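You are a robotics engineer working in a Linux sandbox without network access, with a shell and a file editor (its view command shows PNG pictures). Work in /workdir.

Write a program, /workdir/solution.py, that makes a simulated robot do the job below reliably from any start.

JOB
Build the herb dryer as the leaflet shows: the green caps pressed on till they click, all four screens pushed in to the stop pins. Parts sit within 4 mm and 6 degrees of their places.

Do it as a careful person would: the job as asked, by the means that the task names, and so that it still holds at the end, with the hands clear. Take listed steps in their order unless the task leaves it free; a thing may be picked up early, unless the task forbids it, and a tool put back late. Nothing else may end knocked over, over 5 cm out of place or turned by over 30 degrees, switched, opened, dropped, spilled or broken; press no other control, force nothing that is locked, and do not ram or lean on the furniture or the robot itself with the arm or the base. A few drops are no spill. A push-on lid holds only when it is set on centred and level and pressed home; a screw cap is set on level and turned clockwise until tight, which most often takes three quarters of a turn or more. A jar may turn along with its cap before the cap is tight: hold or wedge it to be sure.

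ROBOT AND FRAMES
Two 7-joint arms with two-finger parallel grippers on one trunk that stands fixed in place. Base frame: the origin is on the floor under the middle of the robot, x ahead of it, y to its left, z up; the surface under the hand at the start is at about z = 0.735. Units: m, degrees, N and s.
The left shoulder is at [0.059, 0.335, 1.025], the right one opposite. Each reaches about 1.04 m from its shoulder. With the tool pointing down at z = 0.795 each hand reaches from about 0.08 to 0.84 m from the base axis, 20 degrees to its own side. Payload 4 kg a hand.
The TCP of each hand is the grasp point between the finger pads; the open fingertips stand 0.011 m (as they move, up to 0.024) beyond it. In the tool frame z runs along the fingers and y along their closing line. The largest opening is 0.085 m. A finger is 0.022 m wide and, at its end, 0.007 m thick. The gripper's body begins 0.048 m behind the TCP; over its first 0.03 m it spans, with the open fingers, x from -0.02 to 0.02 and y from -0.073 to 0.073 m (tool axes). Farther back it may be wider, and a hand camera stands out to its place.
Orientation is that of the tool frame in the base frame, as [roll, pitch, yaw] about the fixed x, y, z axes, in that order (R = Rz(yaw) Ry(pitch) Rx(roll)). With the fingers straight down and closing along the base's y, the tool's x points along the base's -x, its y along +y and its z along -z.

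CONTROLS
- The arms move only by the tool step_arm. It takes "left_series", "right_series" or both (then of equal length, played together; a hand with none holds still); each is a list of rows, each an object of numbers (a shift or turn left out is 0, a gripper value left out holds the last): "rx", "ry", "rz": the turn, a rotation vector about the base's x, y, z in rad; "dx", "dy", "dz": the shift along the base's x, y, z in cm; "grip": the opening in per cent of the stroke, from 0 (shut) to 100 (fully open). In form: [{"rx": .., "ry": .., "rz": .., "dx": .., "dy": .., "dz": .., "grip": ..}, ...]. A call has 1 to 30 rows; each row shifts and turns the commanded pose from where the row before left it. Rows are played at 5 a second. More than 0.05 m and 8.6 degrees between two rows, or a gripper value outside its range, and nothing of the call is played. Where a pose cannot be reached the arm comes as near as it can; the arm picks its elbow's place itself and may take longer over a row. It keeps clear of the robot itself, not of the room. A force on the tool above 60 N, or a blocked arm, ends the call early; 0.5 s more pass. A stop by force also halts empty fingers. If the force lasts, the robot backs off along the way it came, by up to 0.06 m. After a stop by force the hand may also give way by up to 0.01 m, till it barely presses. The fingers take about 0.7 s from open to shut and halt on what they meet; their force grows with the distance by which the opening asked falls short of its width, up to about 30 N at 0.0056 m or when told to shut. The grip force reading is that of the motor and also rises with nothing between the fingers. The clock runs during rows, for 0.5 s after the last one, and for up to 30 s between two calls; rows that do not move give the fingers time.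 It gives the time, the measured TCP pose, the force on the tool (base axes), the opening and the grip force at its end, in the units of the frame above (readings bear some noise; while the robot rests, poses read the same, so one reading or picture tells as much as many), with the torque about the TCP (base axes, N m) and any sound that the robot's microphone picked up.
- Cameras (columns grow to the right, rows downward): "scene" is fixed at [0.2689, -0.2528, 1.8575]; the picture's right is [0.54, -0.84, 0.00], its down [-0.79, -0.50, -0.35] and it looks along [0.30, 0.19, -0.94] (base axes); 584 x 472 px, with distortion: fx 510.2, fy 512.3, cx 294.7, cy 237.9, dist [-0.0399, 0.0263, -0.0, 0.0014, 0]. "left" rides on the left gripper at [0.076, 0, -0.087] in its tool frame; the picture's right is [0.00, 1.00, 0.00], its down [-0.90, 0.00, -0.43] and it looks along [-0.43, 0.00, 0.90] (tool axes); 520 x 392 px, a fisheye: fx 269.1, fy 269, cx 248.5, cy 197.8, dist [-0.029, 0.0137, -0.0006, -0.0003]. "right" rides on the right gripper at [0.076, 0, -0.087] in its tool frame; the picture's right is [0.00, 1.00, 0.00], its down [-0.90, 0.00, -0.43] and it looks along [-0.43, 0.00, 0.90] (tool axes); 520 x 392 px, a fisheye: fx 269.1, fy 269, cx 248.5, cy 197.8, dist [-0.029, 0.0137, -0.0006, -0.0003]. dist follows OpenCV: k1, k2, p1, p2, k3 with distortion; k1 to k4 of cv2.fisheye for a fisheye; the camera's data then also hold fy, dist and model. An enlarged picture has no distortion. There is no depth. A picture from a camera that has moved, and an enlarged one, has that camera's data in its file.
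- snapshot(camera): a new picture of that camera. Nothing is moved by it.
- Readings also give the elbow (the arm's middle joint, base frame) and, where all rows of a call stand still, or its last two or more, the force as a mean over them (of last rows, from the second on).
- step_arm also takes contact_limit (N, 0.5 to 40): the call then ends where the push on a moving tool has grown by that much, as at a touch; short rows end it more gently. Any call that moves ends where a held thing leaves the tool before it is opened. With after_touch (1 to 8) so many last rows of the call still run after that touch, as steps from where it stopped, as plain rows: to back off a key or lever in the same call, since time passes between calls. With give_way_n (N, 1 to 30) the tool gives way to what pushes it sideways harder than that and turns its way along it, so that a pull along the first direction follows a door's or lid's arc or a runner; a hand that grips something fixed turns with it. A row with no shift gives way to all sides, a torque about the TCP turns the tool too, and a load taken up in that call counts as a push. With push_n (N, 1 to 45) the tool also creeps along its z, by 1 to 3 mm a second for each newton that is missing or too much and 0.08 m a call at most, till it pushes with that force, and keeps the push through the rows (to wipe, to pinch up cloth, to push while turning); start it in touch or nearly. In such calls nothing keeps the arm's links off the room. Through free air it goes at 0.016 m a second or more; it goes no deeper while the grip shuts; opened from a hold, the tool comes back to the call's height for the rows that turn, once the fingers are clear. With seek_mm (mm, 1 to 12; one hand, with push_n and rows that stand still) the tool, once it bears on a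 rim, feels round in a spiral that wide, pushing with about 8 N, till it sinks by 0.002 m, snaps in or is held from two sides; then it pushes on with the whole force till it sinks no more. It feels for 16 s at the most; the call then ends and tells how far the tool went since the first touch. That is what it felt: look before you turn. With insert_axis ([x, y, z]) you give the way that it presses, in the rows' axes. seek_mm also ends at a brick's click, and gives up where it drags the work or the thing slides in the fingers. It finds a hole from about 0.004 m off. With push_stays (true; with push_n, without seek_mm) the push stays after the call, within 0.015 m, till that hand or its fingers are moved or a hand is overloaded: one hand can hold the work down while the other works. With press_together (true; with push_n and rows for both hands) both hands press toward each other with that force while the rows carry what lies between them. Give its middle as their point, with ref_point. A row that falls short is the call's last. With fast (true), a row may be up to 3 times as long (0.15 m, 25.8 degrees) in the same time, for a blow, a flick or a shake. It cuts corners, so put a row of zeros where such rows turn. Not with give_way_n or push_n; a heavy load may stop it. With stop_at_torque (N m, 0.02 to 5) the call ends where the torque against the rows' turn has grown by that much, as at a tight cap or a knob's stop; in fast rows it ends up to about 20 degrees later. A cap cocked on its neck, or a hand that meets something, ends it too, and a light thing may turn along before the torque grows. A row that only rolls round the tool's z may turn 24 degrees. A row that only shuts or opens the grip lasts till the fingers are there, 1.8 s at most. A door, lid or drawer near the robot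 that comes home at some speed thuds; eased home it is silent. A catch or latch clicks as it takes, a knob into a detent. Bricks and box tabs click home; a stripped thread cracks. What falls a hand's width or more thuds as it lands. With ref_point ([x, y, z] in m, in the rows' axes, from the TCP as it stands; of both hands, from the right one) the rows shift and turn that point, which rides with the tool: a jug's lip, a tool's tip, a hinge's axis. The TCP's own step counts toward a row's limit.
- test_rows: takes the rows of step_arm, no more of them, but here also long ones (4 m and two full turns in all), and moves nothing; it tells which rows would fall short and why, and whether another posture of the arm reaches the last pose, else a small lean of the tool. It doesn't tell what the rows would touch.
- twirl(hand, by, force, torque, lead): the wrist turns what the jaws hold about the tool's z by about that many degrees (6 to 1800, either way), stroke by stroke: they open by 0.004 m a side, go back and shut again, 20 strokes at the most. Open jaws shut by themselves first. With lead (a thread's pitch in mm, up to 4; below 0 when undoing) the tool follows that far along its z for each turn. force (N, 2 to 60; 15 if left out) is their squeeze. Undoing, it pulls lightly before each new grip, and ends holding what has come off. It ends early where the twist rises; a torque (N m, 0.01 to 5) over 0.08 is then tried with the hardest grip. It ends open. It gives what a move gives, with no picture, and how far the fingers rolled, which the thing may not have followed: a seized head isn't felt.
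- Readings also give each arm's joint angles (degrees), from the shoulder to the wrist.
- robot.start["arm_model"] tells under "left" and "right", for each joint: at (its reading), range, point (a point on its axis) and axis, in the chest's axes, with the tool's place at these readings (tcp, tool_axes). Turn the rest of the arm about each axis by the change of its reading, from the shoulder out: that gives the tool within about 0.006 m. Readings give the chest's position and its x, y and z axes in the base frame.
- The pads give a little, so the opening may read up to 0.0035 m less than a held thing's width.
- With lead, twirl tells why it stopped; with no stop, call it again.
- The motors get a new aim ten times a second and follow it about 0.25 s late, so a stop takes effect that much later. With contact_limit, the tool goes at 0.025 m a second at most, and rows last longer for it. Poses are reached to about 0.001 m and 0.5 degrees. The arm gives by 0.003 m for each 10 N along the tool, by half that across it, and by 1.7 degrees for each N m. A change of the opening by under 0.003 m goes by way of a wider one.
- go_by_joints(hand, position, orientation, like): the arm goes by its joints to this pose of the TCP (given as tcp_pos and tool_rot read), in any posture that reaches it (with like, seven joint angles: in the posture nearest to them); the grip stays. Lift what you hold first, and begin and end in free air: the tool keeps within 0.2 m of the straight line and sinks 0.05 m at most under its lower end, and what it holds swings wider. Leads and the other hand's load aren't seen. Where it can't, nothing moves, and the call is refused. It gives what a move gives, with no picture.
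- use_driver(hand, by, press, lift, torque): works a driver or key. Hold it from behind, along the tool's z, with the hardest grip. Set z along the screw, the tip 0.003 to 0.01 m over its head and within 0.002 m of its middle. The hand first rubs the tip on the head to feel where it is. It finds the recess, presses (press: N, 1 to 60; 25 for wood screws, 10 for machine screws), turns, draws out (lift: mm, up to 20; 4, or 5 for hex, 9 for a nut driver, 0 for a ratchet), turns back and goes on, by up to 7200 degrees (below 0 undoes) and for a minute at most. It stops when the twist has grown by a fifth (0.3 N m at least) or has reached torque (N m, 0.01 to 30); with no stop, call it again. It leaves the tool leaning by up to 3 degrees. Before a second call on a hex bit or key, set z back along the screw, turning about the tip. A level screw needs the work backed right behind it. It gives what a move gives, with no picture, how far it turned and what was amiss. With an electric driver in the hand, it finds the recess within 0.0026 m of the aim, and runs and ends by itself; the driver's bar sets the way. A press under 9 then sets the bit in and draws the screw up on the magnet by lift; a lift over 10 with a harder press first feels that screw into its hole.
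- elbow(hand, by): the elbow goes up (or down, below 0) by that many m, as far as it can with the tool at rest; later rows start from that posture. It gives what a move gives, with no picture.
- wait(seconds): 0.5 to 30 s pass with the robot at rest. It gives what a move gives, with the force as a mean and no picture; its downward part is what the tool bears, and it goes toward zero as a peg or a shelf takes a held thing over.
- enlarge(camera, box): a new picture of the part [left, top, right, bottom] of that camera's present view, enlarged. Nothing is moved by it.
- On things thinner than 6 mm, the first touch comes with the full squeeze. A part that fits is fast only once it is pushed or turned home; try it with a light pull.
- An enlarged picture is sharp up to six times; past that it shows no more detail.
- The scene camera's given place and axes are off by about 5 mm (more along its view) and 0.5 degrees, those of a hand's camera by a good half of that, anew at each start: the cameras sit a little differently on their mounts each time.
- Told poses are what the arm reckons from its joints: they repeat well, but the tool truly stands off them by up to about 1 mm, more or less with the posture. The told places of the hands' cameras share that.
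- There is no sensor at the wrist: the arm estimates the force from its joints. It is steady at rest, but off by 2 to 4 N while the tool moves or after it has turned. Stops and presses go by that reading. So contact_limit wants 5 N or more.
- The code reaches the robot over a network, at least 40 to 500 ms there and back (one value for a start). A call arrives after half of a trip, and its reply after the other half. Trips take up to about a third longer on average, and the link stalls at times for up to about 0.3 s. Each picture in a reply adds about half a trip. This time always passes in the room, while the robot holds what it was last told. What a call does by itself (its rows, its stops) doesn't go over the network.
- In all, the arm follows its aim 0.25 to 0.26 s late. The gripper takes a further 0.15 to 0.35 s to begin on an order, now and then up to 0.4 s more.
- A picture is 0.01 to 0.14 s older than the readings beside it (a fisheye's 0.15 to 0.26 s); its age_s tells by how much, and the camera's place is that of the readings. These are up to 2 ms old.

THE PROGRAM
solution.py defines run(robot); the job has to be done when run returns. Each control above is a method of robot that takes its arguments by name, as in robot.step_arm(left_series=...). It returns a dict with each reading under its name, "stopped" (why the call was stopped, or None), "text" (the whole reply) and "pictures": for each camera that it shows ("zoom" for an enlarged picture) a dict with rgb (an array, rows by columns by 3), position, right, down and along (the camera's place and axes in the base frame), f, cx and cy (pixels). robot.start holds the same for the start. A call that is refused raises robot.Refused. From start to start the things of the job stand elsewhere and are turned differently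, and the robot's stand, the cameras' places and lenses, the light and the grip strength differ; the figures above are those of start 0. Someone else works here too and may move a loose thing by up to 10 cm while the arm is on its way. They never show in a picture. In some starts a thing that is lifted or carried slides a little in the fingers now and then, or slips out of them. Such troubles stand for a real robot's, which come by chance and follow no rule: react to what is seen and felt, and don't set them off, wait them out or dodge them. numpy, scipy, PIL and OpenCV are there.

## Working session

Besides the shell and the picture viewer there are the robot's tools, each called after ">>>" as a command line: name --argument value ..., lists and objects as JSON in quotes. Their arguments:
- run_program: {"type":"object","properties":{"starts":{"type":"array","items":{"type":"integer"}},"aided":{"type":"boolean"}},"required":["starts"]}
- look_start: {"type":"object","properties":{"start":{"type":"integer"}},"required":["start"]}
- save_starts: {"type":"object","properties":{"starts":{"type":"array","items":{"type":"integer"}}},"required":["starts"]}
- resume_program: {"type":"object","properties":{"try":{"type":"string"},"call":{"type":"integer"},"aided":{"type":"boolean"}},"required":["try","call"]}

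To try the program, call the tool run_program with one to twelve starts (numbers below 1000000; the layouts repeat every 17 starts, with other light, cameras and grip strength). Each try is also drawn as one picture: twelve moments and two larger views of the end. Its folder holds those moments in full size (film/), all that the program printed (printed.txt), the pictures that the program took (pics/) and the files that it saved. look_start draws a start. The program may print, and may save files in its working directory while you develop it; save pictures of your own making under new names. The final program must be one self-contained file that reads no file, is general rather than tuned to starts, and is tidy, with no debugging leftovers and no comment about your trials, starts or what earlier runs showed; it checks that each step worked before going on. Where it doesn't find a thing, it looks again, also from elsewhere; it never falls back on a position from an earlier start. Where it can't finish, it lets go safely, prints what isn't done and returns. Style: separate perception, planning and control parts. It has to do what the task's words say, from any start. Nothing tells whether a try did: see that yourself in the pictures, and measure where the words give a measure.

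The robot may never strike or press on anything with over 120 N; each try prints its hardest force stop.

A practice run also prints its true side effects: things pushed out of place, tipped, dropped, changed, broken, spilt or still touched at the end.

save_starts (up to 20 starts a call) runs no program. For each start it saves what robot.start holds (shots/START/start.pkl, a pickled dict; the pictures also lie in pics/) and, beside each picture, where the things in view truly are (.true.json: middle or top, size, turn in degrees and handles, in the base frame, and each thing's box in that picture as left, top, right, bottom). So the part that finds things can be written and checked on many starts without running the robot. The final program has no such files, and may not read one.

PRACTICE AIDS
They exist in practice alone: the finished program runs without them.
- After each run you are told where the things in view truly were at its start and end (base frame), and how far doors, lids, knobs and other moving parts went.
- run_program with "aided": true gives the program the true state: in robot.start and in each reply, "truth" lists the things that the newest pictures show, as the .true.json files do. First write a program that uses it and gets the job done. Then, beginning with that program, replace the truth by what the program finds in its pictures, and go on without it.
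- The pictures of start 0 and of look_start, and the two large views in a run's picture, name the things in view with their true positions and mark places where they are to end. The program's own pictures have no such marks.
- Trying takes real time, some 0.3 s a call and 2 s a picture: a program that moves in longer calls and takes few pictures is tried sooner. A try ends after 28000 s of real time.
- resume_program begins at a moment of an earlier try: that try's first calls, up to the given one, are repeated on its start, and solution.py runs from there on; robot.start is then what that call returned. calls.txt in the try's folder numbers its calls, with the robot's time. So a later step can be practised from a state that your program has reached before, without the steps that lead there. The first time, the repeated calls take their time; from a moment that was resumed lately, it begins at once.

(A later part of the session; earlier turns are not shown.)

```bash
cd /workdir && cat src/d_kin.py src/e_plan.py
```

```text
# ======================================================================================
# Planning
# ======================================================================================

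def rotations(axis, angles):
    """A stack of rotation matrices about one axis."""
    flat = Rotation.from_euler(axis, np.reshape(angles, (-1, 1)), degrees=True).as_matrix()
    return flat.reshape(*np.shape(angles), 3, 3)


def zyz_angles(r, sign):
    """The angles of three joints that turn about z, y and z, with the given sign of the bend."""
    return np.degrees(np.stack([np.arctan2(sign * r[..., 1, 2], sign * r[..., 0, 2]),
                                sign * np.arccos(np.clip(r[..., 2, 2], -1, 1)),
                                np.arctan2(sign * r[..., 2, 1], -sign * r[..., 2, 0])], axis=-1))


def triad(z, y):
    x = unit(np.cross(y, z))
    return np.stack(np.broadcast_arrays(x, np.cross(unit(z), x), unit(z)), axis=-1)


class Kinematics:
    """One arm: a ball-jointed shoulder, an elbow and a ball-jointed wrist."""

    SWIVELS = np.radians(np.arange(-80, 81, 10))

    def __init__(self, model, chest):
        unbend, axes, points = np.eye(4), [], []
        for axis, point, angle in zip(model["axis"], np.array(model["point"]), model["at"]):
            axes.append(unbend[:3, :3] @ axis)
            points.append(apply(unbend, point))
            back = from_twist(np.r_[0, 0, 0, -np.radians(angle) * unit(np.array(axis))])
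            unbend = unbend @ shift(*point) @ back @ shift(*-point)
        self.signs = np.sign(np.sum(axes, axis=1))
        self.limits = np.array(model["range"], float)
        self.shoulder = points[1] + chest
        self.upper_arm, self.forearm = points[3] - points[1], points[5] - points[3]
        self.hand_length = norm(apply(unbend, model["tcp"]) - points[5])
        self.tool_axes = np.round(unbend[:3, :3] @ np.array(model["tool_axes"]).T)

    def forward(self, joints):
        """The tool's pose, the elbow and the wrist for one posture or a stack of them."""
        links = list(itertools.accumulate(
            (rotations(axis, joints[..., k] * self.signs[k]) for k, axis in enumerate("zyzyzyz")),
            np.matmul))
        elbow = self.shoulder + links[2] @ self.upper_arm
        wrist = elbow + links[3] @ self.forearm
        tool = np.zeros(joints.shape[:-1] + (4, 4)) + np.eye(4)
        tool[..., :3, :3] = links[6] @ self.tool_axes
        tool[..., :3, 3] = wrist + self.hand_length * tool[..., :3, 2]
        return tool, elbow, wrist

    def inverse(self, tools):
        """All sampled postures for each tool pose, and how awkward each is."""
        span = tools[:, :3, 3] - self.hand_length * tools[:, :3, 2] - self.shoulder
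        lengths = norm(self.upper_arm) ** 2 + norm(self.forearm) ** 2
        cosine = (norm(span) ** 2 - lengths) / (2 * self.upper_arm[2] * self.forearm[2])
        bend = np.degrees(np.arccos(np.clip(cosine, -1, 1)))
        elbow = rotations("y", bend)
        folded = triad(self.upper_arm + elbow @ self.forearm, np.array([0.0, 1.0, 0.0]))
        level = unit(np.cross(UP, span))
        hinge = (level[:, None] * np.cos(self.SWIVELS)[:, None]
                 + np.cross(unit(span), level)[:, None] * np.sin(self.SWIVELS)[:, None])
        shoulder = triad(span[:, None], hinge) @ np.swapaxes(folded, 1, 2)[:, None]
        wrist = (np.swapaxes(shoulder @ elbow[:, None], 2, 3)
                 @ (tools[:, :3, :3] @ self.tool_axes.T)[:, None])
        bends = np.broadcast_to(bend[:, None, None], shoulder.shape[:2] + (1,))
        forward = np.where(shoulder[..., 0, 2] - shoulder[..., 2, 0] > 0, 1, -1)
        joints = self.signs * np.concatenate([
            np.concatenate([zyz_angles(shoulder, forward), bends, zyz_angles(wrist, sign)], axis=-1)
            for sign in (1, -1)], axis=1)
        swivel = (np.tile(self.SWIVELS, 2) / np.radians(40)) ** 2
        return joints, self.strain(joints) + swivel

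    def strain(self, joints):
        """A penalty for joints near their stops and for a nearly straight elbow, wrist or
        shoulder; infinite where the arm should not go."""
        room = np.minimum(joints - self.limits[:, 0], self.limits[:, 1] - joints).min(-1)
        room = np.min([room, joints[..., 3] / 2 - 6, np.abs(joints[..., 5]),
                       np.abs(joints[..., 1]) + 8], axis=0)
        return np.where(room > 6, (np.maximum(28 - room, 0) / 13) ** 2, np.inf)


class Setback(Exception):
    """A step did not go as planned; it may still work after a fresh look."""


# A pinch is a place where the fingers can close along its y, with the tool coming down its z and
# tilted about its y: (pose in the part, width in mm, largest tilt, penalty).
PINCHES = {
    FRAME: [(shift(z=0.15), 9, 30, 0)]
    + [(shift(z=0.154) @ turn("x", side), 21.7, 60, 4) for side in (-90, 90)],
    RAIL: [(shift(y=y) @ turn("z", 90), 20, 45, 40 * abs(y)) for y in (0, 0.05)]
    + [(turn("YZ", [90, 90]), 12, 45, 4)],
    CAP: [(shift(z=z), 19, 180, 0) for z in (0, 0.004)],
    PIN: [(shift(z=0.183), 18, 105, 0)],
    SCREEN: [(shift(-0.064, 0, z), 17, 180, 0) for z in (0.008, 0.012)]
    + [(shift(0, y, 0.01), 9, 15, 2) for y in (-0.0705, 0.0705)]
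    + [(shift(0.0455, 0, 0.01) @ turn("z", 90), 9, 15, 2)]}

# The points of a held part that go in first; the hand's camera has to see some of them.
LEADS = {FRAME: [(x, y, 0) for x in (-0.061, 0.061) for y in (-0.005, 0.005)],
         RAIL: [(x, y, 0.006) for x in (-0.005, 0.005) for y in (-0.081, 0.081)],
         CAP: [(0, 0, -0.025), (0, 0, -0.035)],
         PIN: [(0, 0, -0.03), (0, 0, -0.04)],
         SCREEN: [(x, y, 0.016) for x in (-0.042, 0.042) for y in (-0.075, 0.075)]}

FINGER_ROOM = 16 * MM
APPROACH = 45 * MM


class Grasp:
    """The tool's pose in a part's frame, the width between the pads and how awkward it is."""

    def __init__(self, shape, pose, width, penalty=0.0):
        self.pose, self.width = pose, width
        hand, tip = Body(gripper(width), pose), fingertip(width)
        pad = [(x * MM, 0, tip - z * MM) for x in range(-10, 11, 2) for z in range(1, 38, 2)]
        self.area = 4 * np.sum(shape.distance(apply(pose, pad)) < 0)
        self.cost = penalty + 400 / max(self.area, 1)
        eye, leads = (pose @ CAMERA)[:3, 3], np.array(LEADS[shape])
        x, y, z = apply(inv(pose @ CAMERA), leads).T
        self.sight = np.mean((np.abs(x) < 1.2 * z) & (np.abs(y) < 0.85 * z)
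                             & ~hand.hides(leads, eye) & ~shape.hides(leads, eye))


@functools.lru_cache(maxsize=None)
def grasps_of(shape):
    grasps = []
    for site, width, most, penalty in PINCHES[shape]:
        width *= MM
        tilts = [tilt for tilt in range(-165, 181, 15) if abs(tilt) <= most]
        flips = (0,) if shape.twins is ROUND else (0, 180)
        for tilt, flip, depth in itertools.product(tilts, flips, (10, 6.5, 4, 2, -0.5)):
            pose = site @ turn("YZ", [180 + tilt, flip]) @ shift(z=depth * MM - fingertip(width))
            if Body(gripper(width + 4 * MM), pose).distance(shape.surface, 0.01).min() > 1.4 * MM:
                grasps.append(Grasp(shape, pose, width, penalty))
    return [grasp for grasp in grasps if grasp.area > 140]


Reach = namedtuple("Reach", "cost pose outside away")
Transfer = namedtuple("Transfer", "cost arm grasp pick place station")


class Station:
    """A pose at which a part is taken or left, and the straight way by which it goes or comes.

    A reach tells how an arm serves it: the part's pose (of those that look alike), the posture
    with the open hand drawn back, and the posture with the part at the far end of its way."""

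    def __init__(self, planner, part, pose, way):
        self.planner, self.shape, self.pose, self.way = planner, part.shape, pose, way
        self.obstacles = planner.place.bodies(but=part)
        self._postures = functools.lru_cache(None)(self._postures)
        self._crowding = functools.lru_cache(None)(self._crowding)
        ground = planner.place.ground_under(apply(pose, part.shape.middle))
        floor = planner.place.table if ground in (planner.place.table, None) else planner.place.board
        self.floor = planner.place.top_of(floor)[2, 3]

    def reach(self, arm, grasp, coming_from=None):
        """The best way for the arm to serve the station with this grasp, or None."""
        joints, costs = self._postures(arm, grasp)
        if coming_from is not None and len(costs):
            costs = costs + travel_cost(coming_from, joints[0])
        best = None
        for twin in np.argsort(costs.min(1, initial=np.inf)):
            if costs[twin].min() >= (best.cost if best else np.inf):
                break
            totals = costs[twin] + self._crowding(grasp, twin)
            for index in np.argsort(totals):
                if totals[index] >= (best.cost - 0.3 if best else np.inf):
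                    break
                if self.planner.arm_room(arm, joints[:, twin, index]).min() > 15 * MM:
                    best = Reach(totals[index], self.pose @ self.shape.twins[twin],
                                 joints[0, twin, index], joints[2, twin, index])
        return best

    def _postures(self, arm, grasp):
        tools = self.pose @ self.shape.twins @ grasp.pose
        above = apply(tools, gripper(grasp.width).corners)[..., 2].min(1) > self.floor
        if not above.any():
            return None, np.zeros((0, 0))
        keys = np.array([tools @ shift(z=-APPROACH), tools, shift(*self.way) @ tools])
        joints, costs = arm.kinematics.inverse(keys.reshape(-1, 4, 4))
        joints, costs = joints.reshape(3, len(tools), -1, 7), costs.reshape(3, len(tools), -1)
        sweep = np.abs(np.diff(joints, axis=0)).max((0, 3))
        slant = angle_between(tools[:, :3, 2], -UP)[:, None]
        costs = costs.max(0) + sweep / 40 + (slant / 45) ** 2
        return joints, np.where((sweep < 60) & above[:, None], costs, np.inf)

    def _crowding(self, grasp, twin):
        """A penalty for how near the hand comes to other things; infinite if it would touch."""
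        tool = self.pose @ self.shape.twins[twin] @ grasp.pose
        sweeps = ((grasp.width + FINGER_ROOM, [tool @ shift(z=-t * APPROACH) for t in (0, 0.5, 1)]),
                  (grasp.width, [shift(*t * self.way) @ tool for t in (0, 0.25, 0.6, 1)]))
        room = 15 * MM
        for gap, tools in sweeps:
            skin = gripper(gap).surface
            points, slack = apply(np.array(tools), skin), np.where(skin[:, 2] > 0, MM, 5 * MM)
            for body in self.obstacles:
                least = np.min(body.distance(points, 20 * MM) - slack)
                if least < 0:
                    return np.inf
                if body.shape not in (BOARD, TABLE):
                    room = min(room, least)
        return 2 * (1 - room / (15 * MM))


def travel_cost(start, postures):
    return np.abs(postures - start).max(-1) / 100


class Planner:
    """Chooses grasps, postures, points of view and free paths. While one arm works, the other
    waits in its parking posture."""

    MARGIN = 25 * MM
    LINK_RADIUS = 60 * MM

    def __init__(self, place, arms):
        self.place, self.arms = place, arms

    def parking(self, arm):
        side = np.sign(arm.kinematics.shoulder[1])
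        y = side * max(side * self.place.base.pose[1, 3] + 0.44, 0.3)
        joints, costs = arm.kinematics.inverse((shift(0.3, y, 1.08) @ turn("ZY", [90 * side, 180]))[None])
        return joints[0, costs[0].argmin()]

    def _robot_bodies(self, arm, other_joints=None):
        """The trunk and the other arm."""
        other = next(one for one in self.arms if one is not arm)
        joints = self.parking(other) if other_joints is None else other_joints
        tool, elbow, wrist = other.kinematics.forward(joints)
        links = [Body(LINK, along(elbow, end - elbow)) for end in (other.kinematics.shoulder, wrist)]
        return [Body(TRUNK, LEVEL), Body(gripper(0.085), tool), *links]

    def arm_room(self, arm, postures, other_joints=None):
        """For each posture, the distance of the arm's links from all else, and that of its hand
        from the robot itself."""
        tools, elbows, wrists = arm.kinematics.forward(postures)
        steps = np.linspace(0, 1, 6)[:, None, None]
        shoulder = arm.kinematics.shoulder
        centres = np.concatenate([elbows + 0.5 * steps * (shoulder - elbows),
                                  elbows + steps * (wrists - elbows)])
        robot = self._robot_bodies(arm, other_joints)
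        hand = apply(tools, gripper(0.04).corners)
        return np.min([body.distance(centres, 0.12).min(0) - self.LINK_RADIUS
                       for body in robot + self.place.bodies()]
                      + [body.distance(hand, 0.08).min(1) - 0.02 for body in robot], axis=0)

    def room(self, arm, postures, other_joints=None):
        """For each posture, how far the arm, its hand and its load are from touching anything."""
        skin = gripper(arm.gap).surface[::3]
        if arm.load:
            skin = np.vstack([skin, apply(inv(arm.pose), arm.load.surface)])
        points = apply(arm.kinematics.forward(postures)[0], skin)
        return np.min([body.distance(points, 2 * self.MARGIN).min(1)
                       for body in self.place.bodies(but=arm.load)]
                      + [self.arm_room(arm, postures, other_joints)], axis=0)

    def route(self, arm, goal):
        """The postures through which the arm can swing freely to the goal."""
        other = next(one for one in self.arms if one is not arm).joints
        ends = np.array([arm.joints, goal])
        end_room = self.room(arm, ends, other) - 2 * MM
        end_points = arm.kinematics.forward(ends)[0][:, :3, 3]

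        def is_free(a, b):
            path = np.linspace(a, b, int(np.max(np.abs(b - a) / (1.5, 1.5, 2, 2, 3, 3, 6))) + 3)
            track = arm.kinematics.forward(path)[0][:, :3, 3]
            bulge = norm(track - np.linspace(track[0], track[-1], len(track))).max()
            if bulge > 0.17 or track[:, 2].min() < track[[0, -1], 2].min() - 0.035:
                return False
            needed = np.min(end_room + 0.2 * norm(track[:, None] - end_points), axis=1)
            return all(np.all(self.room(arm, path[k::4], other)
                              > np.minimum(needed[k::4], self.MARGIN))
                       for k in range(min(4, len(path))))

        if is_free(*ends):
            return [goal]
        stops = self._detours(arm, *ends)
        stops = stops[self.room(arm, stops, other) > 0.8 * self.MARGIN]
        nodes = np.vstack([stops, ends])
        leg_is_free = functools.lru_cache(None)(lambda a, b: a == b or is_free(nodes[a], nodes[b]))
        lengths = norm(nodes[:, None] - nodes) + 25 * (1 - np.eye(len(nodes)))
        pairs = sorted(itertools.product(range(len(stops)), repeat=2),
                       key=lambda pair: lengths[-2, pair[0]] + lengths[pair] + lengths[pair[1], -1])
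        for first, second in pairs:
            if leg_is_free(-2, first) and leg_is_free(second, -1) and leg_is_free(first, second):
                return [*stops[list(dict.fromkeys([first, second]))], goal]
        raise Setback(f"the {arm.hand} arm has no free path")

    @staticmethod
    def _detours(arm, start, goal):
        """Postures between start and goal with the hand raised, and shifted at random."""
        rng, stops = np.random.default_rng(0), []
        for share, lift, scatter in itertools.product(
                (0, 0.25, 0.5, 0.75, 1), (0.04, 0.09, 0.15, 0.24), (0, 0.5, 1)):
            joints = start + share * (goal - start)
            track = arm.kinematics.forward(joints + np.eye(8, 7))[0][:, :3, 3]
            move = lift * (UP + scatter * rng.normal(size=3) * (1, 1, 0.3))
            stops.append(joints + np.linalg.pinv((track[:7] - track[7]).T) @ move)
        stops = np.array(stops)
        return stops[np.isfinite(arm.kinematics.strain(stops))]

    def viewpoint(self, arm, points, distance, dislike, but=None):
        """A posture from which the hand's camera sees the points. `dislike` rates the directions
        from the points to the eye, together with the tool poses."""
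        target = (points.min(0) + points.max(0)) / 2
        directions = [UP] + [turn("ZY", [azimuth, slant])[:3, 2] for slant in (12, 25, 38, 52, 65)
                             for azimuth in range(0, 360, 45)]
        eyes = np.array([target + scale * distance * d for scale in (1, 1.4) for d in directions])
        tools = np.array([along(eye, target - eye) for eye in eyes])[:, None] @ ROUND[::2] @ inv(SIGHT)
        tools = tools.reshape(-1, 4, 4)
        bodies, points = self.place.bodies(but), points[::len(points) // 40 + 1]
        lines = np.repeat(eyes, len(points), axis=0), np.tile(points, (len(eyes), 1))
        hidden = np.any([body.hides(lines[1], lines[0]) for body in bodies], axis=0)
        eye_costs = 8 * hidden.reshape(len(eyes), -1).mean(1) + 3 * norm(eyes - target) / distance
        joints, costs = arm.kinematics.inverse(tools)
        costs += travel_cost(arm.joints, joints)
        totals = (costs.min(1) + np.repeat(eye_costs, 12)
                  + dislike(np.repeat(unit(eyes - target), 12, axis=0), tools))
        order = np.argsort(totals)[:np.isfinite(totals).sum()]
        for batch in np.array_split(order, len(order) // 12 + 1):
            postures = joints[batch, costs[batch].argmin(1)]
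            if len(batch) and (free := self.room(arm, postures) > 1.2 * self.MARGIN).any():
                return postures[free][0]
        raise Setback(f"the {arm.hand} hand finds no point of view")

    def source(self, part):
        """The station at which a loose part lies."""
        in_holder = part.shape in IN_HOLDERS and part.pose[2, 2] > 0.9
        return Station(self, part, part.pose, UP * (0.07 if in_holder else 0.045))

    def transfer(self, source, target, holds):
        """The best of the holds (arm and grasp) that takes a part from one station to another."""
        best = None
        for arm, grasp, penalty in holds:
            pick = source.reach(arm, grasp, arm.joints)
            if pick and (best is None or penalty + pick.cost < best.cost):
                place = target.reach(arm, grasp, pick.away)
                if place and (best is None or penalty + pick.cost + place.cost < best.cost):
                    best = Transfer(penalty + pick.cost + place.cost, arm, grasp, pick, place, target)
        return best

    def next_transfer(self, part, goal):
        """The move that brings a part to its goal or, if no grasp suits both ends, the first of
        the moves that lay it down in a better way."""
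        source = self.source(part)
        holds = sorted(((arm, grasp, grasp.cost) for arm in self.arms
                        for grasp in grasps_of(part.shape)), key=lambda hold: hold[2])
        last_holds = [(arm, grasp, cost + 3 * (1 - grasp.sight))
                      for arm, grasp, cost in holds if grasp.sight > 0]
        direct = self.transfer(source, goal, last_holds)
        if direct:
            return direct
        first_holds = [hold for hold in holds if source.reach(*hold[:2])]
        onward = [(arm, grasp, cost + reach.cost) for arm, grasp, cost in last_holds
                  if (reach := goal.reach(arm, grasp))]
        stages = self.stages(part) if first_holds else []
        for _ in range(3):
            onward.sort(key=lambda hold: hold[2])
            useful = [(stage, cost) for stage in stages
                      if (cost := next((cost + reach.cost for arm, grasp, cost in onward
                                        if (reach := stage.reach(arm, grasp))), None))]
            moves = ((self.transfer(source, stage, first_holds), cost)
                     for stage, cost in sorted(useful, key=lambda entry: entry[1]))
            moves = list(itertools.islice(((move, cost) for move, cost in moves if move), 5))
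            if moves:
                return min(moves, key=lambda entry: entry[0].cost + entry[1])[0]
            onward = [hold for hold in holds if any(stage.reach(*hold[:2]) for stage, _ in useful)]
        raise Setback(f"no grasp brings the {part.shape.name} to its place")

    def stages(self, part):
        """For each way in which the part can lie, the roomiest spots on the board."""
        cell, top = 5 * MM, self.place.top_of(self.place.board)
        origin = TABLE.low[:2] - 0.1
        floor = np.stack(np.meshgrid(np.arange(origin[0], 0.25, cell),
                                     np.arange(origin[1], 0.6, cell), 0.0, indexing="ij"), -1)[:, :, 0]
        room = np.min([body.distance(apply(top @ shift(z=5 * MM), floor), 0.06)
                       for body in self.place.bodies(but=part)
                       if body.shape not in (BOARD, TABLE)], axis=0)
        spots = floor[::2, ::2].reshape(-1, 3)
        inset = np.minimum(spots - BOARD.low, BOARD.high - spots)[:, :2].min(1)
        spots = spots[inset > min(0.045, 2 * part.shape.radius)]
        stations = []
        for rest in part.shape.rests:
            upright = part.shape.twins is ROUND and abs(rest[2, 2]) > 0.9
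            for yaw in (0,) if upright else range(0, 360, 30):
                pose = turn("z", yaw) @ part.shape.lying(rest)
                outline = apply(pose, part.shape.surface[::2])[:, :2]
                x, y = np.round((spots[:, None, :2] + outline - origin) / cell).astype(int).T
                clear = room[x, y].min(0)
                for wish in ((-0.14, -0.12, 0), (-0.14, 0.12, 0)):
                    best = np.argmax(clear - 0.08 * norm(spots - wish))
                    if clear[best] > 8 * MM:
                        stations.append(
                            Station(self, part, top @ shift(*spots[best]) @ pose, 0.04 * UP))
        return stations
```

```bash
cd /workdir && cat src/f_arm.py src/g_job.py
```

```text
# ======================================================================================
# Control
# ======================================================================================

class Arm:
    """Moves one arm, works its gripper and takes pictures with its camera. A part that it holds
    is its load; the load's pose follows the tool."""

    TOUCH = 7.0

    def __init__(self, robot, hand):
        start = robot.start
        self.robot, self.hand = robot, hand
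        self.kinematics = Kinematics(start["arm_model"][hand], np.array(start["chest position"]))
        self.first_picture = start["pictures"][hand]
        self.board_tint = wood_tint(self.first_picture["rgb"])
        self.mount = LEVEL
        self.load, self.load_width = None, 0.0
        self._read(start)
        self.aim = self.pose[:3, 3]

    def _read(self, reply):
        pose = shift(*reply[f"{self.hand}_tcp_pos"]) @ turn("xyz", reply[f"{self.hand}_tool_rot"])
        if self.load:
            self.load.pose = pose @ inv(self.pose) @ self.load.pose
        self.pose, self.reply = pose, reply
        self.joints = np.array(reply[f"{self.hand}_joint angles"], float)
        self.gap = reply[f"{self.hand}_finger_gap"]

    def _call(self, control, **arguments):
        """Makes one call and tells whether it ran to its end."""
        try:
            self._read(getattr(self.robot, control)(**arguments))
        except self.robot.Refused as refusal:
            raise Setback(f"the {self.hand} arm refused a move: {refusal}") from None
        if self.reply["stopped"]:
            self.aim = self.pose[:3, 3]
        if self.load and self.gap < self.load_width - 4 * MM:
            name, self.load = self.load.shape.name, None
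            raise Setback(f"the {name} left the fingers")
        return not self.reply["stopped"]

    def _play(self, rows, **options):
        return self._call("step_arm", **{f"{self.hand}_series": rows}, **options)

    def swing_to(self, joints):
        """Goes to a posture by the joints."""
        pose = self.kinematics.forward(joints)[0]
        self.aim = pose[:3, 3]
        angles = Rotation.from_matrix(pose[:3, :3]).as_euler("xyz", degrees=True)
        if not self._call("go_by_joints", hand=self.hand, position=self.aim.tolist(),
                          orientation=angles.tolist(), like=joints.tolist()):
            raise Setback(f"the {self.hand} arm was stopped: {self.reply['stopped']}")

    def slide_to(self, pose, limit=None, pace=10 * MM):
        """Goes straight to a pose, by `pace` a row, and tells whether it got there before the push
        on the tool grew by the limit. Steps count from the aim, as the readings jitter about it."""
        step = np.r_[pose[:3, 3] - self.aim, step_between(self.pose, pose)[3:]]
        count = int(max(norm(step[:3]) / pace, norm(step[3:]) / np.radians(4))) + 1
        values = step / count * (100, 100, 100, 1, 1, 1)
        row = dict(zip(("dx", "dy", "dz", "rx", "ry", "rz"), values.tolist()))
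        options = {"contact_limit": limit} if limit else {}
        for played in range(0, count, 30):
            if not self._play([row] * min(30, count - played), **options):
                return False
        self.aim = 0.75 * pose[:3, 3] + 0.25 * self.pose[:3, 3]
        return True

    def feel_to(self, pose, pace=3 * MM, limit=TOUCH):
        """Like slide_to, but a touch counts only if it is felt twice at the same place."""
        last = None
        while not self.slide_to(pose, limit, pace):
            left = norm(pose[:3, 3] - self.pose[:3, 3])
            if last is not None and left > last - 1.5 * MM:
                return False
            last = left
        return True

    def set_gap(self, gap):
        self._play([{"grip": float(np.clip(100 * gap / 0.085, 0, 100))}])

    def grab(self, part, width):
        self.set_gap(0)
        self._call("wait", seconds=0.5)
        if not -3.5 * MM < self.gap - width < 2.5 * MM:
            self.set_gap(max(self.gap, width) + FINGER_ROOM)
            raise Setback(f"the fingers did not close on the {part.shape.name}")
        self.load, self.load_width = part, self.gap

    def let_go(self):
        self.load = None
        self.set_gap(self.gap + FINGER_ROOM)
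        self.slide_to(self.pose @ shift(z=-APPROACH))

    def view_of(self, picture):
        told = shift(*picture["position"])
        axes = np.array([picture["right"], picture["down"], picture["along"]]).T
        told[:3, :3] = Rotation.from_matrix(axes).as_matrix()
        return View(picture, told @ self.mount, Body(gripper(self.gap), self.pose), self.board_tint)

    def wide_view(self):
        self._call("wait", seconds=0.5)
        return self.view_of(self.robot.snapshot(camera=self.hand)["pictures"][self.hand])

    def close_views(self, *groups):
        """An enlarged view of each group of points."""
        self._call("wait", seconds=0.5)
        lens = View(self.first_picture, self.pose @ CAMERA @ self.mount, None, None)
        views = []
        for points in groups:
            pixels = np.clip(lens.project(points), 0, lens.size)
            half = np.clip(np.ptp(pixels, axis=0).max() / 2 + 14, 45, lens.size[1] / 2)
            middle = np.clip((pixels.min(0) + pixels.max(0)) / 2, half, lens.size - half)
            box = np.r_[middle - half, middle + half].astype(int).tolist()
            reply = self.robot.enlarge(camera=self.hand, box=box)
            views.append(self.view_of(reply["pictures"]["zoom"]))
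        return views


# ======================================================================================
# The job
# ======================================================================================

class Step:
    """The fitting of one part. It goes to its seat along a straight way, against `direction`.

    gates: how far from the seat it enters an opening; probe: how far it is put in before that is
    checked; guides: the bodies that fix the seat; part: the body that sits there in the end."""

    direction = UP

    def __init__(self, name, base):
        self.name, self.base, self.part = name, base, None

    def pose_at(self, distance):
        return shift(*distance * self.direction) @ self.seat()


class FrameStep(Step):
    shape, gates, probe = FRAME, [16 * MM], 3 * MM

    def __init__(self, name, base, side):
        super().__init__(name, base)
        self.side, self.guides = side, [base]

    def seat(self):
        return (self.base.pose @ shift(0, 0.081 * self.side, -self.gates[0])
                @ turn("z", 90 + 90 * self.side))

    def point(self, x, z):
        """A point in the fitted frame's middle plane; x counts toward the rear of the dryer."""
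        return apply(self.part.pose, np.array([-self.side * x, 0, z]) * MM)


class RailStep(Step):
    shape, gates, probe = RAIL, [22.3 * MM], 7 * MM

    def __init__(self, name, base, frames, x):
        super().__init__(name, base)
        self.frames, self.x = frames, x

    @property
    def guides(self):
        return [frame.part for frame in self.frames]

    def seat(self):
        right, left = (frame.point(self.x, 180) for frame in self.frames)
        return shift(*(right + left) / 2 - 9.3 * MM * UP) @ turn("z", heading(left - right) - 90)


class CapStep(Step):
    shape, gates, probe = CAP, [10.3 * MM], 4 * MM

    def __init__(self, name, base, frame, rail):
        super().__init__(name, base)
        self.frame, self.rail = frame, rail

    @property
    def guides(self):
        return [self.frame.part]

    def seat(self):
        return shift(*self.frame.point(self.rail.x, 185.7))


class PinStep(Step):
    shape, gates, probe = PIN, [175 * MM, 14.3 * MM], 6 * MM

    def __init__(self, name, base, rail, side):
        super().__init__(name, base)
        self.rail, self.side = rail, side

    @property
    def guides(self):
        return [self.rail.part, self.base]

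    def holes(self):
        lower = apply(self.base.pose, (0.048, 0.035 * self.side, 0))
        uppers = apply(self.rail.part.pose, [(0, -0.035, 0), (0, 0.035, 0)]) + 6 * MM * UP
        return lower, min(uppers, key=lambda upper: norm(upper - lower))

    @property
    def direction(self):
        lower, upper = self.holes()
        return unit(upper - lower)

    def seat(self):
        return along(self.holes()[1], self.direction) @ shift(z=-0.175)


class ScreenStep(Step):
    shape, gates, probe = SCREEN, [104.5 * MM], 25 * MM

    def __init__(self, name, base, frames, height):
        super().__init__(name, base)
        self.frames, self.height = frames, height

    @property
    def guides(self):
        return [frame.part for frame in self.frames]

    @property
    def direction(self):
        return -self.base.pose[:3, 0]

    def seat(self):
        middle = np.mean([frame.point(-5.5, self.height) for frame in self.frames], axis=0)
        return shift(*middle) @ turn("z", heading(-self.direction))

    def pose_at(self, distance):
        return shift(z=2.5 * MM) @ super().pose_at(distance)


def assembly_steps(base):
    """The steps in the order of the leaflet."""
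    sides = {"right": -1, "left": 1}
    frames = [FrameStep(f"{name} side frame", base, side) for name, side in sides.items()]
    rails = [RailStep(f"{name} rail", base, frames, x)
             for name, x in (("rear", 48.2), ("front", -48.2))]
    caps = [CapStep(f"{name} cap of the {rail.name}", base, frame, rail)
            for rail in rails for name, frame in zip(sides, frames)]
    pins = [PinStep(f"{name} stop pin", base, rails[0], side) for name, side in sides.items()]
    screens = [ScreenStep(f"screen {number}", base, frames, height)
               for number, height in enumerate(RUNNER_TOPS, 1)]
    return frames + rails + caps + pins + screens


def unlike(views, target, degrees):
    """A penalty for directions that lie within so many degrees of an earlier view."""
    return lambda directions: sum(
        np.maximum(degrees - angle_between(directions, view.eye - target), 0) / 3 for view in views)


class Job:
    ATTEMPTS = 5
    LOOKOUTS = [(-0.03, 0.13), (-0.03, 0.44), (-0.03, -0.13), (-0.03, -0.44)]
    FURTHER_LOOKOUTS = [(0.15, -0.3), (-0.16, -0.28), (0.12, 0.0), (0.15, 0.3), (-0.16, 0.28)]
    NUDGES = [(0, 0), (0, 0), (0, 0.5), (0, -0.5), (0.8, 0), (-0.8, 0), (0, 1), (0, -1)]

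    def __init__(self, robot):
        self.arms = [Arm(robot, hand) for hand in HANDS]
        self.parked = set()
        self.place = self.planner = None
        self.steps = []

    def run(self):
        self.set_base(self.find_base())
        poses = [self.calibrate(arm) for arm in reversed(self.arms)]
        self.set_base(stepped(poses[0], step_between(*poses) / 2))
        self.steps = assembly_steps(self.place.base)
        self.survey()
        for step in self.steps:
            self.complete(step)
        for arm in self.arms:
            self.park(arm)

    def complete(self, step):
        for attempt in range(self.ATTEMPTS):
            try:
                return self.fit_part(step, attempt)
            except Setback as setback:
                print(f"{step.name}: {setback}")
                self.free_hands()
                self.survey()
        raise Setback(f"the {step.name} could not be fitted")

    # ---- getting about

    def park(self, arm):
        if arm not in self.parked:
            for posture in self.planner.route(arm, self.planner.parking(arm)):
                arm.swing_to(posture)
            self.parked.add(arm)

    def travel(self, arm, goal):
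        self.park(next(other for other in self.arms if other is not arm))
        self.parked.discard(arm)
        for posture in self.planner.route(arm, goal):
            arm.swing_to(posture)

    def arm_for(self, point):
        """The arm on the point's side; near the middle, the one that is already at work."""
        return min(self.arms, key=lambda arm: abs(arm.kinematics.shoulder[1] - point[1])
                   + 0.2 * (arm in self.parked))

    # ---- looking

    def set_base(self, pose):
        self.place = Workplace(pose)
        self.planner = Planner(self.place, self.arms)

    def find_base(self):
        for rise in range(3):
            for arm in self.arms:
                if rise:
                    arm.slide_to(shift(-0.05, 0, 0.05) @ arm.pose)
                view = arm.wide_view() if rise else arm.view_of(arm.first_picture)
                if (pose := find_base(view, TABLE_HEIGHT)) is not None:
                    return pose
        raise Setback("the dryer's base is nowhere to be seen")

    def calibrate(self, arm):
        """Looks at the base from several sides to find how the camera sits on the hand."""
        base, views = self.place.base, []
        top = apply(base.pose, BASE.segments[:12, 0])

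        def dislike(directions, tools):
            turns = [angle_between(tools[:, :3, 0], view.hand.pose[:3, 0]) for view in views]
            slant = (12, 38, 25, 38)[len(views) % 4]
            return (np.abs(angle_between(directions, UP) - slant) / 8
                    + unlike(views, base.middle, 35)(directions)
                    + sum(np.maximum(75 - turned, 0) / 12 for turned in turns))

        while len(views) < 7:
            self.travel(arm, self.planner.viewpoint(arm, top, 0.28, dislike, base))
            views += arm.close_views(top)
            if len(views) >= 4 and (found := calibrate_camera(base, views, self.place.bodies(base))):
                arm.mount, pose = found
                return pose
        raise Setback(f"the {arm.hand} camera does not show the base clearly")

    def survey(self):
        """Looks over the table, from more places if need be, and finds all loose parts."""
        views = []
        for lookouts in (self.LOOKOUTS, self.FURTHER_LOOKOUTS):
            spots = apply(self.place.top_of(self.place.board), np.c_[lookouts, [0] * len(lookouts)])
            for spot in sorted(spots, key=lambda spot: self.arm_for(spot) in self.parked):
                views.append(self.overlook(self.arm_for(spot), spot))
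            if not self.place.leaflet:
                self.place.find_leaflet(views)
            self.place.find_loose_parts(views)
            if not self.place.missing():
                return

    def overlook(self, arm, spot):
        def dislike(directions, tools):
            return (angle_between(directions, np.array([-0.15, 0, 1])) / 8
                    + angle_between(tools[:, :3, 0], np.array([-1, 0, 0])) / 30)

        self.travel(arm, self.planner.viewpoint(arm, spot[None] + 0.2 * UP, 0.22, dislike))
        if arm.gap < 0.08:
            arm.set_gap(0.085)
        return arm.wide_view()

    def look_closely(self, part, views=(), wish=UP, slant=22):
        """One more close view of a part, unlike the earlier ones, at about that slant to `wish`."""
        arm = self.arm_for(part.middle)

        def dislike(directions, _):
            return (np.abs(angle_between(directions, wish) - slant) / 15
                    + unlike(views, part.middle, 35)(directions))

        distance = 0.18 + 0.8 * part.shape.radius
        self.travel(arm, self.planner.viewpoint(arm, part.surface, distance, dislike, part))
        return [*views, *arm.close_views(part.surface)]

    def inspect_loose(self, part):
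        views = self.look_closely(part, self.look_closely(part))
        found = self.place.measure_loose(part, views)
        if found and part.shape is CAP and abs(part.pose[2, 2]) < 0.8:
            if mouth_evidence(part, views, self.place.bodies(part)) < 0.5:
                end = -np.sign(part.pose[0, 2]) * part.pose[:3, 2]
                views = self.look_closely(part, views, end + 0.8 * UP, 0)
                found = self.place.measure_loose(part, views)
        if not found:
            raise Setback(f"the {part.shape.name} is not where it was")

    def refit(self, body, views, spread, frame=None):
        """Corrects a body's pose from new views, if it shows in them."""
        frame = shift(*body.middle) if frame is None else frame
        fit = fit_body(body, views, self.place.bodies(body), spread, frame)
        if fit.support > 0.5:
            body.pose = fit.pose
        return fit.support > 0.5

    def measure_load(self, arm, views):
        """Finds how the part sits between the pads, where it may have slid or turned."""
        near, far = (fit_body(arm.load, views, self.place.bodies(arm.load), spread, arm.pose)
                     for spread in (leeway((1.2, 0.5, 1.2), (0.5, 1.5, 0.5)),
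                                    leeway((7, 0.6, 7), (1, 9, 1))))
        fit = far if far.support > near.support + 0.05 else near
        if fit.support < 0.4:
            raise Setback(f"the {arm.load.shape.name} does not sit in the fingers as it should")
        arm.load.pose = fit.pose

    # ---- handling

    def fit_part(self, step, attempt):
        part = self.choose_part(step, attempt)
        for _ in range(5):
            self.inspect_loose(part)
            way = (step.gates[0] + 0.018) * step.direction
            goal = Station(self.planner, part, step.pose_at(0), way)
            move = self.planner.next_transfer(part, goal)
            self.pick(part, move)
            self.travel(move.arm, move.place.away)
            if move.station is goal:
                self.insert(move.arm, step)
                return self.confirm(step, part)
            self.lay_down(move.arm, move.place.pose)
        raise Setback(f"the {part.shape.name} did not come to lie as needed")

    def choose_part(self, step, attempt):
        def effort(part):
            needed = step_between(part.pose, part.nearest_twin(step.pose_at(step.gates[0])))
            return norm(needed[:3]) + 0.2 * norm(needed[3:])

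        parts = sorted((part for part in self.place.loose if part.shape is step.shape), key=effort)
        if not parts:
            raise Setback(f"no {step.shape.name} is in sight")
        return parts[attempt // 2 % len(parts)]

    def pick(self, part, move):
        arm, grasp = move.arm, move.grasp
        part.pose = move.pick.pose
        arm.set_gap(grasp.width + FINGER_ROOM)
        self.travel(arm, move.pick.outside)
        views = arm.close_views(part.surface)
        if not (self.refit(part, views, leeway((1.5, 1.5, 0.5), (0.3, 0.3, 1)))
                and colour_match(part, views, self.place.bodies(part)) > 0.4):
            raise Setback(f"the {part.shape.name} is not where it was")
        tool = part.pose @ grasp.pose
        if not arm.feel_to(tool, pace=5 * MM) and norm(tool[:3, 3] - arm.pose[:3, 3]) > 3 * MM:
            arm.slide_to(tool @ shift(z=-APPROACH))
            raise Setback(f"the hand met something on its way to the {part.shape.name}")
        try:
            arm.grab(part, grasp.width)
        except Setback:
            arm.slide_to(tool @ shift(z=-APPROACH))
            raise
        arm.slide_to(shift(*self.planner.source(part).way) @ tool, pace=6 * MM)
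        self.measure_load(arm, arm.close_views(part.surface))

    @staticmethod
    def tool_for(arm, pose):
        """The tool's pose that puts its load at the given pose."""
        return arm.load.nearest_twin(pose) @ inv(arm.load.pose) @ arm.pose

    def lay_down(self, arm, pose):
        self.measure_load(arm, arm.close_views(arm.load.surface))
        arm.feel_to(self.tool_for(arm, shift(z=0.3 * MM) @ pose))
        arm.let_go()

    def free_hands(self):
        """Lays down what a hand still holds."""
        for arm in self.arms:
            if arm.load:
                part = arm.load
                grasp = Grasp(part.shape, inv(part.pose) @ arm.pose, arm.gap)
                reaches = [stage.reach(arm, grasp, arm.joints) for stage in self.planner.stages(part)]
                reach = min(filter(None, reaches), key=lambda one: one.cost, default=None)
                if reach is None:
                    raise Setback(f"there is no place to lay the {part.shape.name} down")
                self.travel(arm, reach.away)
                self.lay_down(arm, reach.pose)

    def sight_load(self, arm, step):
        """Measures the held part and what it goes into, in the same pictures."""
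        part = arm.load
        leads = apply(part.pose, LEADS[part.shape])
        views = arm.close_views(np.vstack([part.surface, leads]))
        seen = views[0].sees(leads, [part])
        if part.shape in (FRAME, PIN) and seen.any():
            views += arm.close_views(leads[seen])
        self.measure_load(arm, views)
        for guide in step.guides:
            self.refit(guide, views, leeway((1, 1, 0.3), 0.15), shift(*leads.mean(0)))

    def pass_gate(self, arm, step, gate):
        """Lines the held part up before an opening and puts it in a little."""
        for nudge in self.NUDGES:
            self.sight_load(arm, step)
            offset = shift(*np.array(nudge) * MM)
            before = self.tool_for(arm, offset @ step.pose_at(gate + 4 * MM))
            arm.feel_to(before)
            inside = offset @ step.pose_at(gate - step.probe)
            if arm.feel_to(self.tool_for(arm, inside), pace=max(step.probe / 6, MM)):
                self.measure_load(arm, arm.close_views(arm.load.surface))
                if arm.load.is_near(inside, 2, 1.5 + 0.04 / step.shape.radius):
                    return
            arm.slide_to(shift(*4 * MM * step.direction) @ before)
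        raise Setback(f"the {step.shape.name} does not go in")

    def insert(self, arm, step):
        self.sight_load(arm, step)
        for gate in step.gates:
            arm.feel_to(self.tool_for(arm, step.pose_at(gate + 7 * MM)), pace=5 * MM)
            self.pass_gate(arm, step, gate)
        arm.feel_to(self.tool_for(arm, step.pose_at(4 * MM)), pace=4 * MM)
        arm.feel_to(self.tool_for(arm, step.pose_at(-4 * MM)), pace=MM)
        if step.shape is CAP:
            arm.slide_to(self.tool_for(arm, step.pose_at(-14 * MM)), limit=30, pace=MM)
        arm.let_go()

    def confirm(self, step, part):
        views = self.look_closely(part, self.look_closely(part, slant=45), slant=45)
        seen = self.refit(part, views, leeway(2, 1.5))
        self.place.loose.remove(part)
        self.place.fitted.append(part)
        for guide in step.guides:
            self.refit(guide, views, leeway((1.5, 1.5, 0.5), 0.3))
        step.part = part
        print(step.name, seen, np.round(to_twist(inv(part.nearest_twin(step.seat())) @ part.pose) / leeway(1, 1), 1))


def run(robot):
    job = Job(robot)
    try:
        job.run()
    except Setback as setback:
        left = ", ".join(step.name for step in job.steps if step.part is None) or "everything"
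        print(f"Stopped because {setback}. Not done: {left}.")
    else:
        print("The herb dryer is built.")
```

```bash
cd /workdir && cat fake.py dev.py; ls runs; ls start0/pics
```

```text
"""kinematic dry run of the job with perfect perception: python3 fake.py starts..."""
from dev import *
import sys,dev,traceback
class Fake:
    class Refused(Exception): pass
    def __init__(s,n):
        s.start=start(n);s.clock=0;s.pics=0;s.swings=0
        s.K={h:Kinematics(s.start['arm_model'][h],np.array(s.start['chest position'])) for h in HANDS}
        s.q={h:np.array(s.start[h+'_joint angles']) for h in HANDS};s.gap={h:0.085 for h in HANDS};s.width=0
    def reply(s):
        r={'stopped':None,'text':'click','clock':s.clock}
        for h in HANDS:
            T=s.K[h].forward(s.q[h])[0]
            r.update({h+'_tcp_pos':T[:3,3],h+'_tool_rot':Rotation.from_matrix(T[:3,:3]).as_euler('xyz',degrees=True),h+'_joint angles':s.q[h],h+'_finger_gap':s.gap[h],h+'_contact_force':[0,0,0]})
        return r
    def wait(s,seconds): s.clock+=seconds+0.3;return s.reply()
    def go_by_joints(s,hand,position,orientation,like):
        s.swings+=1;s.clock+=np.abs(s.q[hand]-like).max()/20+1.2;s.q[hand]=np.array(like);return s.reply()
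    def step_arm(s,left_series=None,right_series=None,**kw):
        h='left' if left_series else 'right';s.clock+=0.8
        for r in left_series or right_series:
            s.clock+=0.2
            if 'grip' in r: s.gap[h]=max(r['grip']*0.00085,s.width if r['grip']==0 else 0);continue
            if not r: continue
            T=stepped(s.K[h].forward(s.q[h])[0],np.array([r[k] for k in('dx','dy','dz','rx','ry','rz')])/[100,100,100,1,1,1])
            for it in range(2):
                F=s.K[h].forward(s.q[h]+0.01*np.eye(8,7))[0];J=np.c_[F[:7,:3,3]-F[7,:3,3],Rotation.from_matrix(F[:7,:3,:3]@F[7,:3,:3].T).as_rotvec()].T/0.01
                s.q[h]=s.q[h]+np.linalg.pinv(J)@step_between(F[7],T)
        return s.reply()
    def snapshot(s,camera): s.pics+=1;return {'pictures':{camera:s.pic(camera)}}
    def enlarge(s,camera,box): s.pics+=1;return {'pictures':{'zoom':s.pic(camera)}}
    def pic(s,h):
        C=s.K[h].forward(s.q[h])[0]@CAMERA
        return dict(s.start['pictures'][h],position=C[:3,3],right=C[:3,0],down=C[:3,1],along=C[:3,2])
def describe(part,m):
    a=m.pick.pose@m.grasp.pose;b=m.place.pose@m.grasp.pose
    t=lambda T:f"{angle_between(T[:3,2],-UP):.0f}{'^' if T[2,0]>0.05 else 'v' if T[2,0]<-0.05 else ''}"
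    return f"{part.shape.name.split()[-1][:3]}:{m.arm.hand[0]}{t(a)}>{t(b)},{m.grasp.area},c{m.cost:.0f}"
def dry(n,edit=None,only=None):
    Bs=truth(n);robot=Fake(n);out=[];t0=time.time()
    if edit: edit(Bs)
    try: leaf=pickle.load(open(f'/tmp/leaf{n}.pkl','rb'))
    except Exception:
        w=Workplace(Bs[0].pose);dev.fit_body=REAL['fit'];REAL['leaf'](w,start_views(n));leaf=w.leaflet and w.leaflet.pose;pickle.dump(leaf,open(f'/tmp/leaf{n}.pkl','wb'))
    if leaf is None: out.append('NOLEAF')
    dev.find_base=lambda *a:Bs[0].pose
    dev.calibrate_camera=lambda *a:(LEVEL,Bs[0].pose)
    dev.fit_body=lambda b,*a,**k:Fit(b.pose,1.0,np.eye(6)*1e9)
    dev.colour_match=dev.mouth_evidence=lambda *a:1.0
    Workplace.measure_loose=lambda *a:True
    def fl(w,v): w.leaflet=None if leaf is None else Body(LEAFLET,leaf)
    def fp(w,v): w.loose=[b for b in Bs[1:] if b not in w.fitted]
    Workplace.find_leaflet=fl;Workplace.find_loose_parts=fp
    def nt(s,part,goal):
        t=time.time();m=REAL['nt'](s,part,goal);robot.width=m.grasp.width
        out.append(describe(part,m)+('' if m.station is goal else '*')+(f'({time.time()-t:.0f}s)' if time.time()-t>6 else ''));return m
    Planner.next_transfer=nt;Job.ATTEMPTS=1
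    dev.print=lambda *a:out.append(' '.join(map(str,a))) if len(a)==1 else None
    try: run(robot)
    except Exception: traceback.print_exc()
    print(n,f'clock {robot.clock:.0f} pics {robot.pics} swings {robot.swings} cpu {time.time()-t0:.0f}',*out,flush=True)
REAL=dict(fit=fit_body,leaf=Workplace.find_leaflet,nt=Planner.next_transfer)
if __name__=='__main__':
    for n in sys.argv[1:]: dry(int(n))
import glob,time
from ana import *
for f in sorted(glob.glob('/workdir/src/*.py')): exec(compile(open(f).read(),f,'exec'))
def told(p):
    T=np.eye(4);T[:3,:3]=Rotation.from_matrix(np.array([p['right'],p['down'],p['along']]).T).as_matrix();T[:3,3]=p['position'];return T
FAR=Body(CAP,shift(9,9,9))
def draw(view,bodies,others=(),s=2,gamma=0.7,text=''):
    im=(255*(view.rgb[...,::-1]/255)**gamma).astype(np.uint8);im=cv2.resize(im,None,fx=s,fy=s,interpolation=cv2.INTER_CUBIC)
    for b in bodies:
        pr=EdgeProbes(b,[view],[o for o in others if o is not b],0.001)
        if not len(pr.points): continue
        o,st=pr.nearest_edges();ok=(st>0.3)&(np.abs(o)<2.5*np.hypot(0.4*pr.pixel,0.00012))
        for u,k in zip((view.project(pr.points)+0.5)*s-0.5,ok): cv2.circle(im,tuple(int(round(a*16)) for a in u),16,(0,255,0) if k else (0,0,255),-1,cv2.LINE_AA,4)
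    cv2.putText(im,text,(5,25),0,0.7,(0,255,255),2)
    return im
def pp(T): return f"{np.round(T[:3,3]*1000,2)} {np.round(Rotation.from_matrix(T[:3,:3]).as_euler('xyz',degrees=True),2)}"
import json
def truth_bodies(things):
    out=[]
    for t in things:
        c=np.array(t['centre']);P=shift(*c)@turn('z',t['yaw']+90);n=t['name']
        if n=='dryer base': b=Body(BASE,P@shift(0,0,0.013))
        elif n=='gauze screen': b=Body(SCREEN,P@shift(0.012,0,-0.008))
        elif n=='top rail': b=Body(RAIL,P@turn('y',-t['tilt']))
        elif n=='green cap': b=Body(CAP,P@turn('y',t['tilt']))
        elif n=='stop pin': b=Body(PIN,P@shift(0,0,-0.0955))
        elif n=='side frame': b=Body(FRAME,P@turn('z',180)@shift(0,-0.0067,-0.093)@turn('x',-1.28))
        else: continue
        b.tilt=t['tilt'];out.append(b)
    return out
def truth(s):
    T={}
    for c in ['scene','left','right']:
        for t in json.load(open(f'/workdir/shots/{s%17}/pics/000_{c}.true.json'))['things']: T[(t['name'],tuple(t['centre']))]=t
    return truth_bodies([T[k] for k in sorted(T)])
def start(s): return pickle.load(open(f'/workdir/shots/{s}/start.pkl','rb'))
def start_views(s):
    st=start(s)
    return [View(st['pictures'][h],told(st['pictures'][h]),Body(gripper(0.085),shift(*st[h+'_tcp_pos'])@turn('xyz',st[h+'_tool_rot'])),wood_tint(st['pictures'][h]['rgb'])) for h in HANDS]
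002_start0
003_start0
004_start0
005_start0
006_start0
007_start0
007_start1
007_start10
007_start6
000_left.json
000_left.png
000_right.json
000_right.png
000_scene.json
000_scene.png
```

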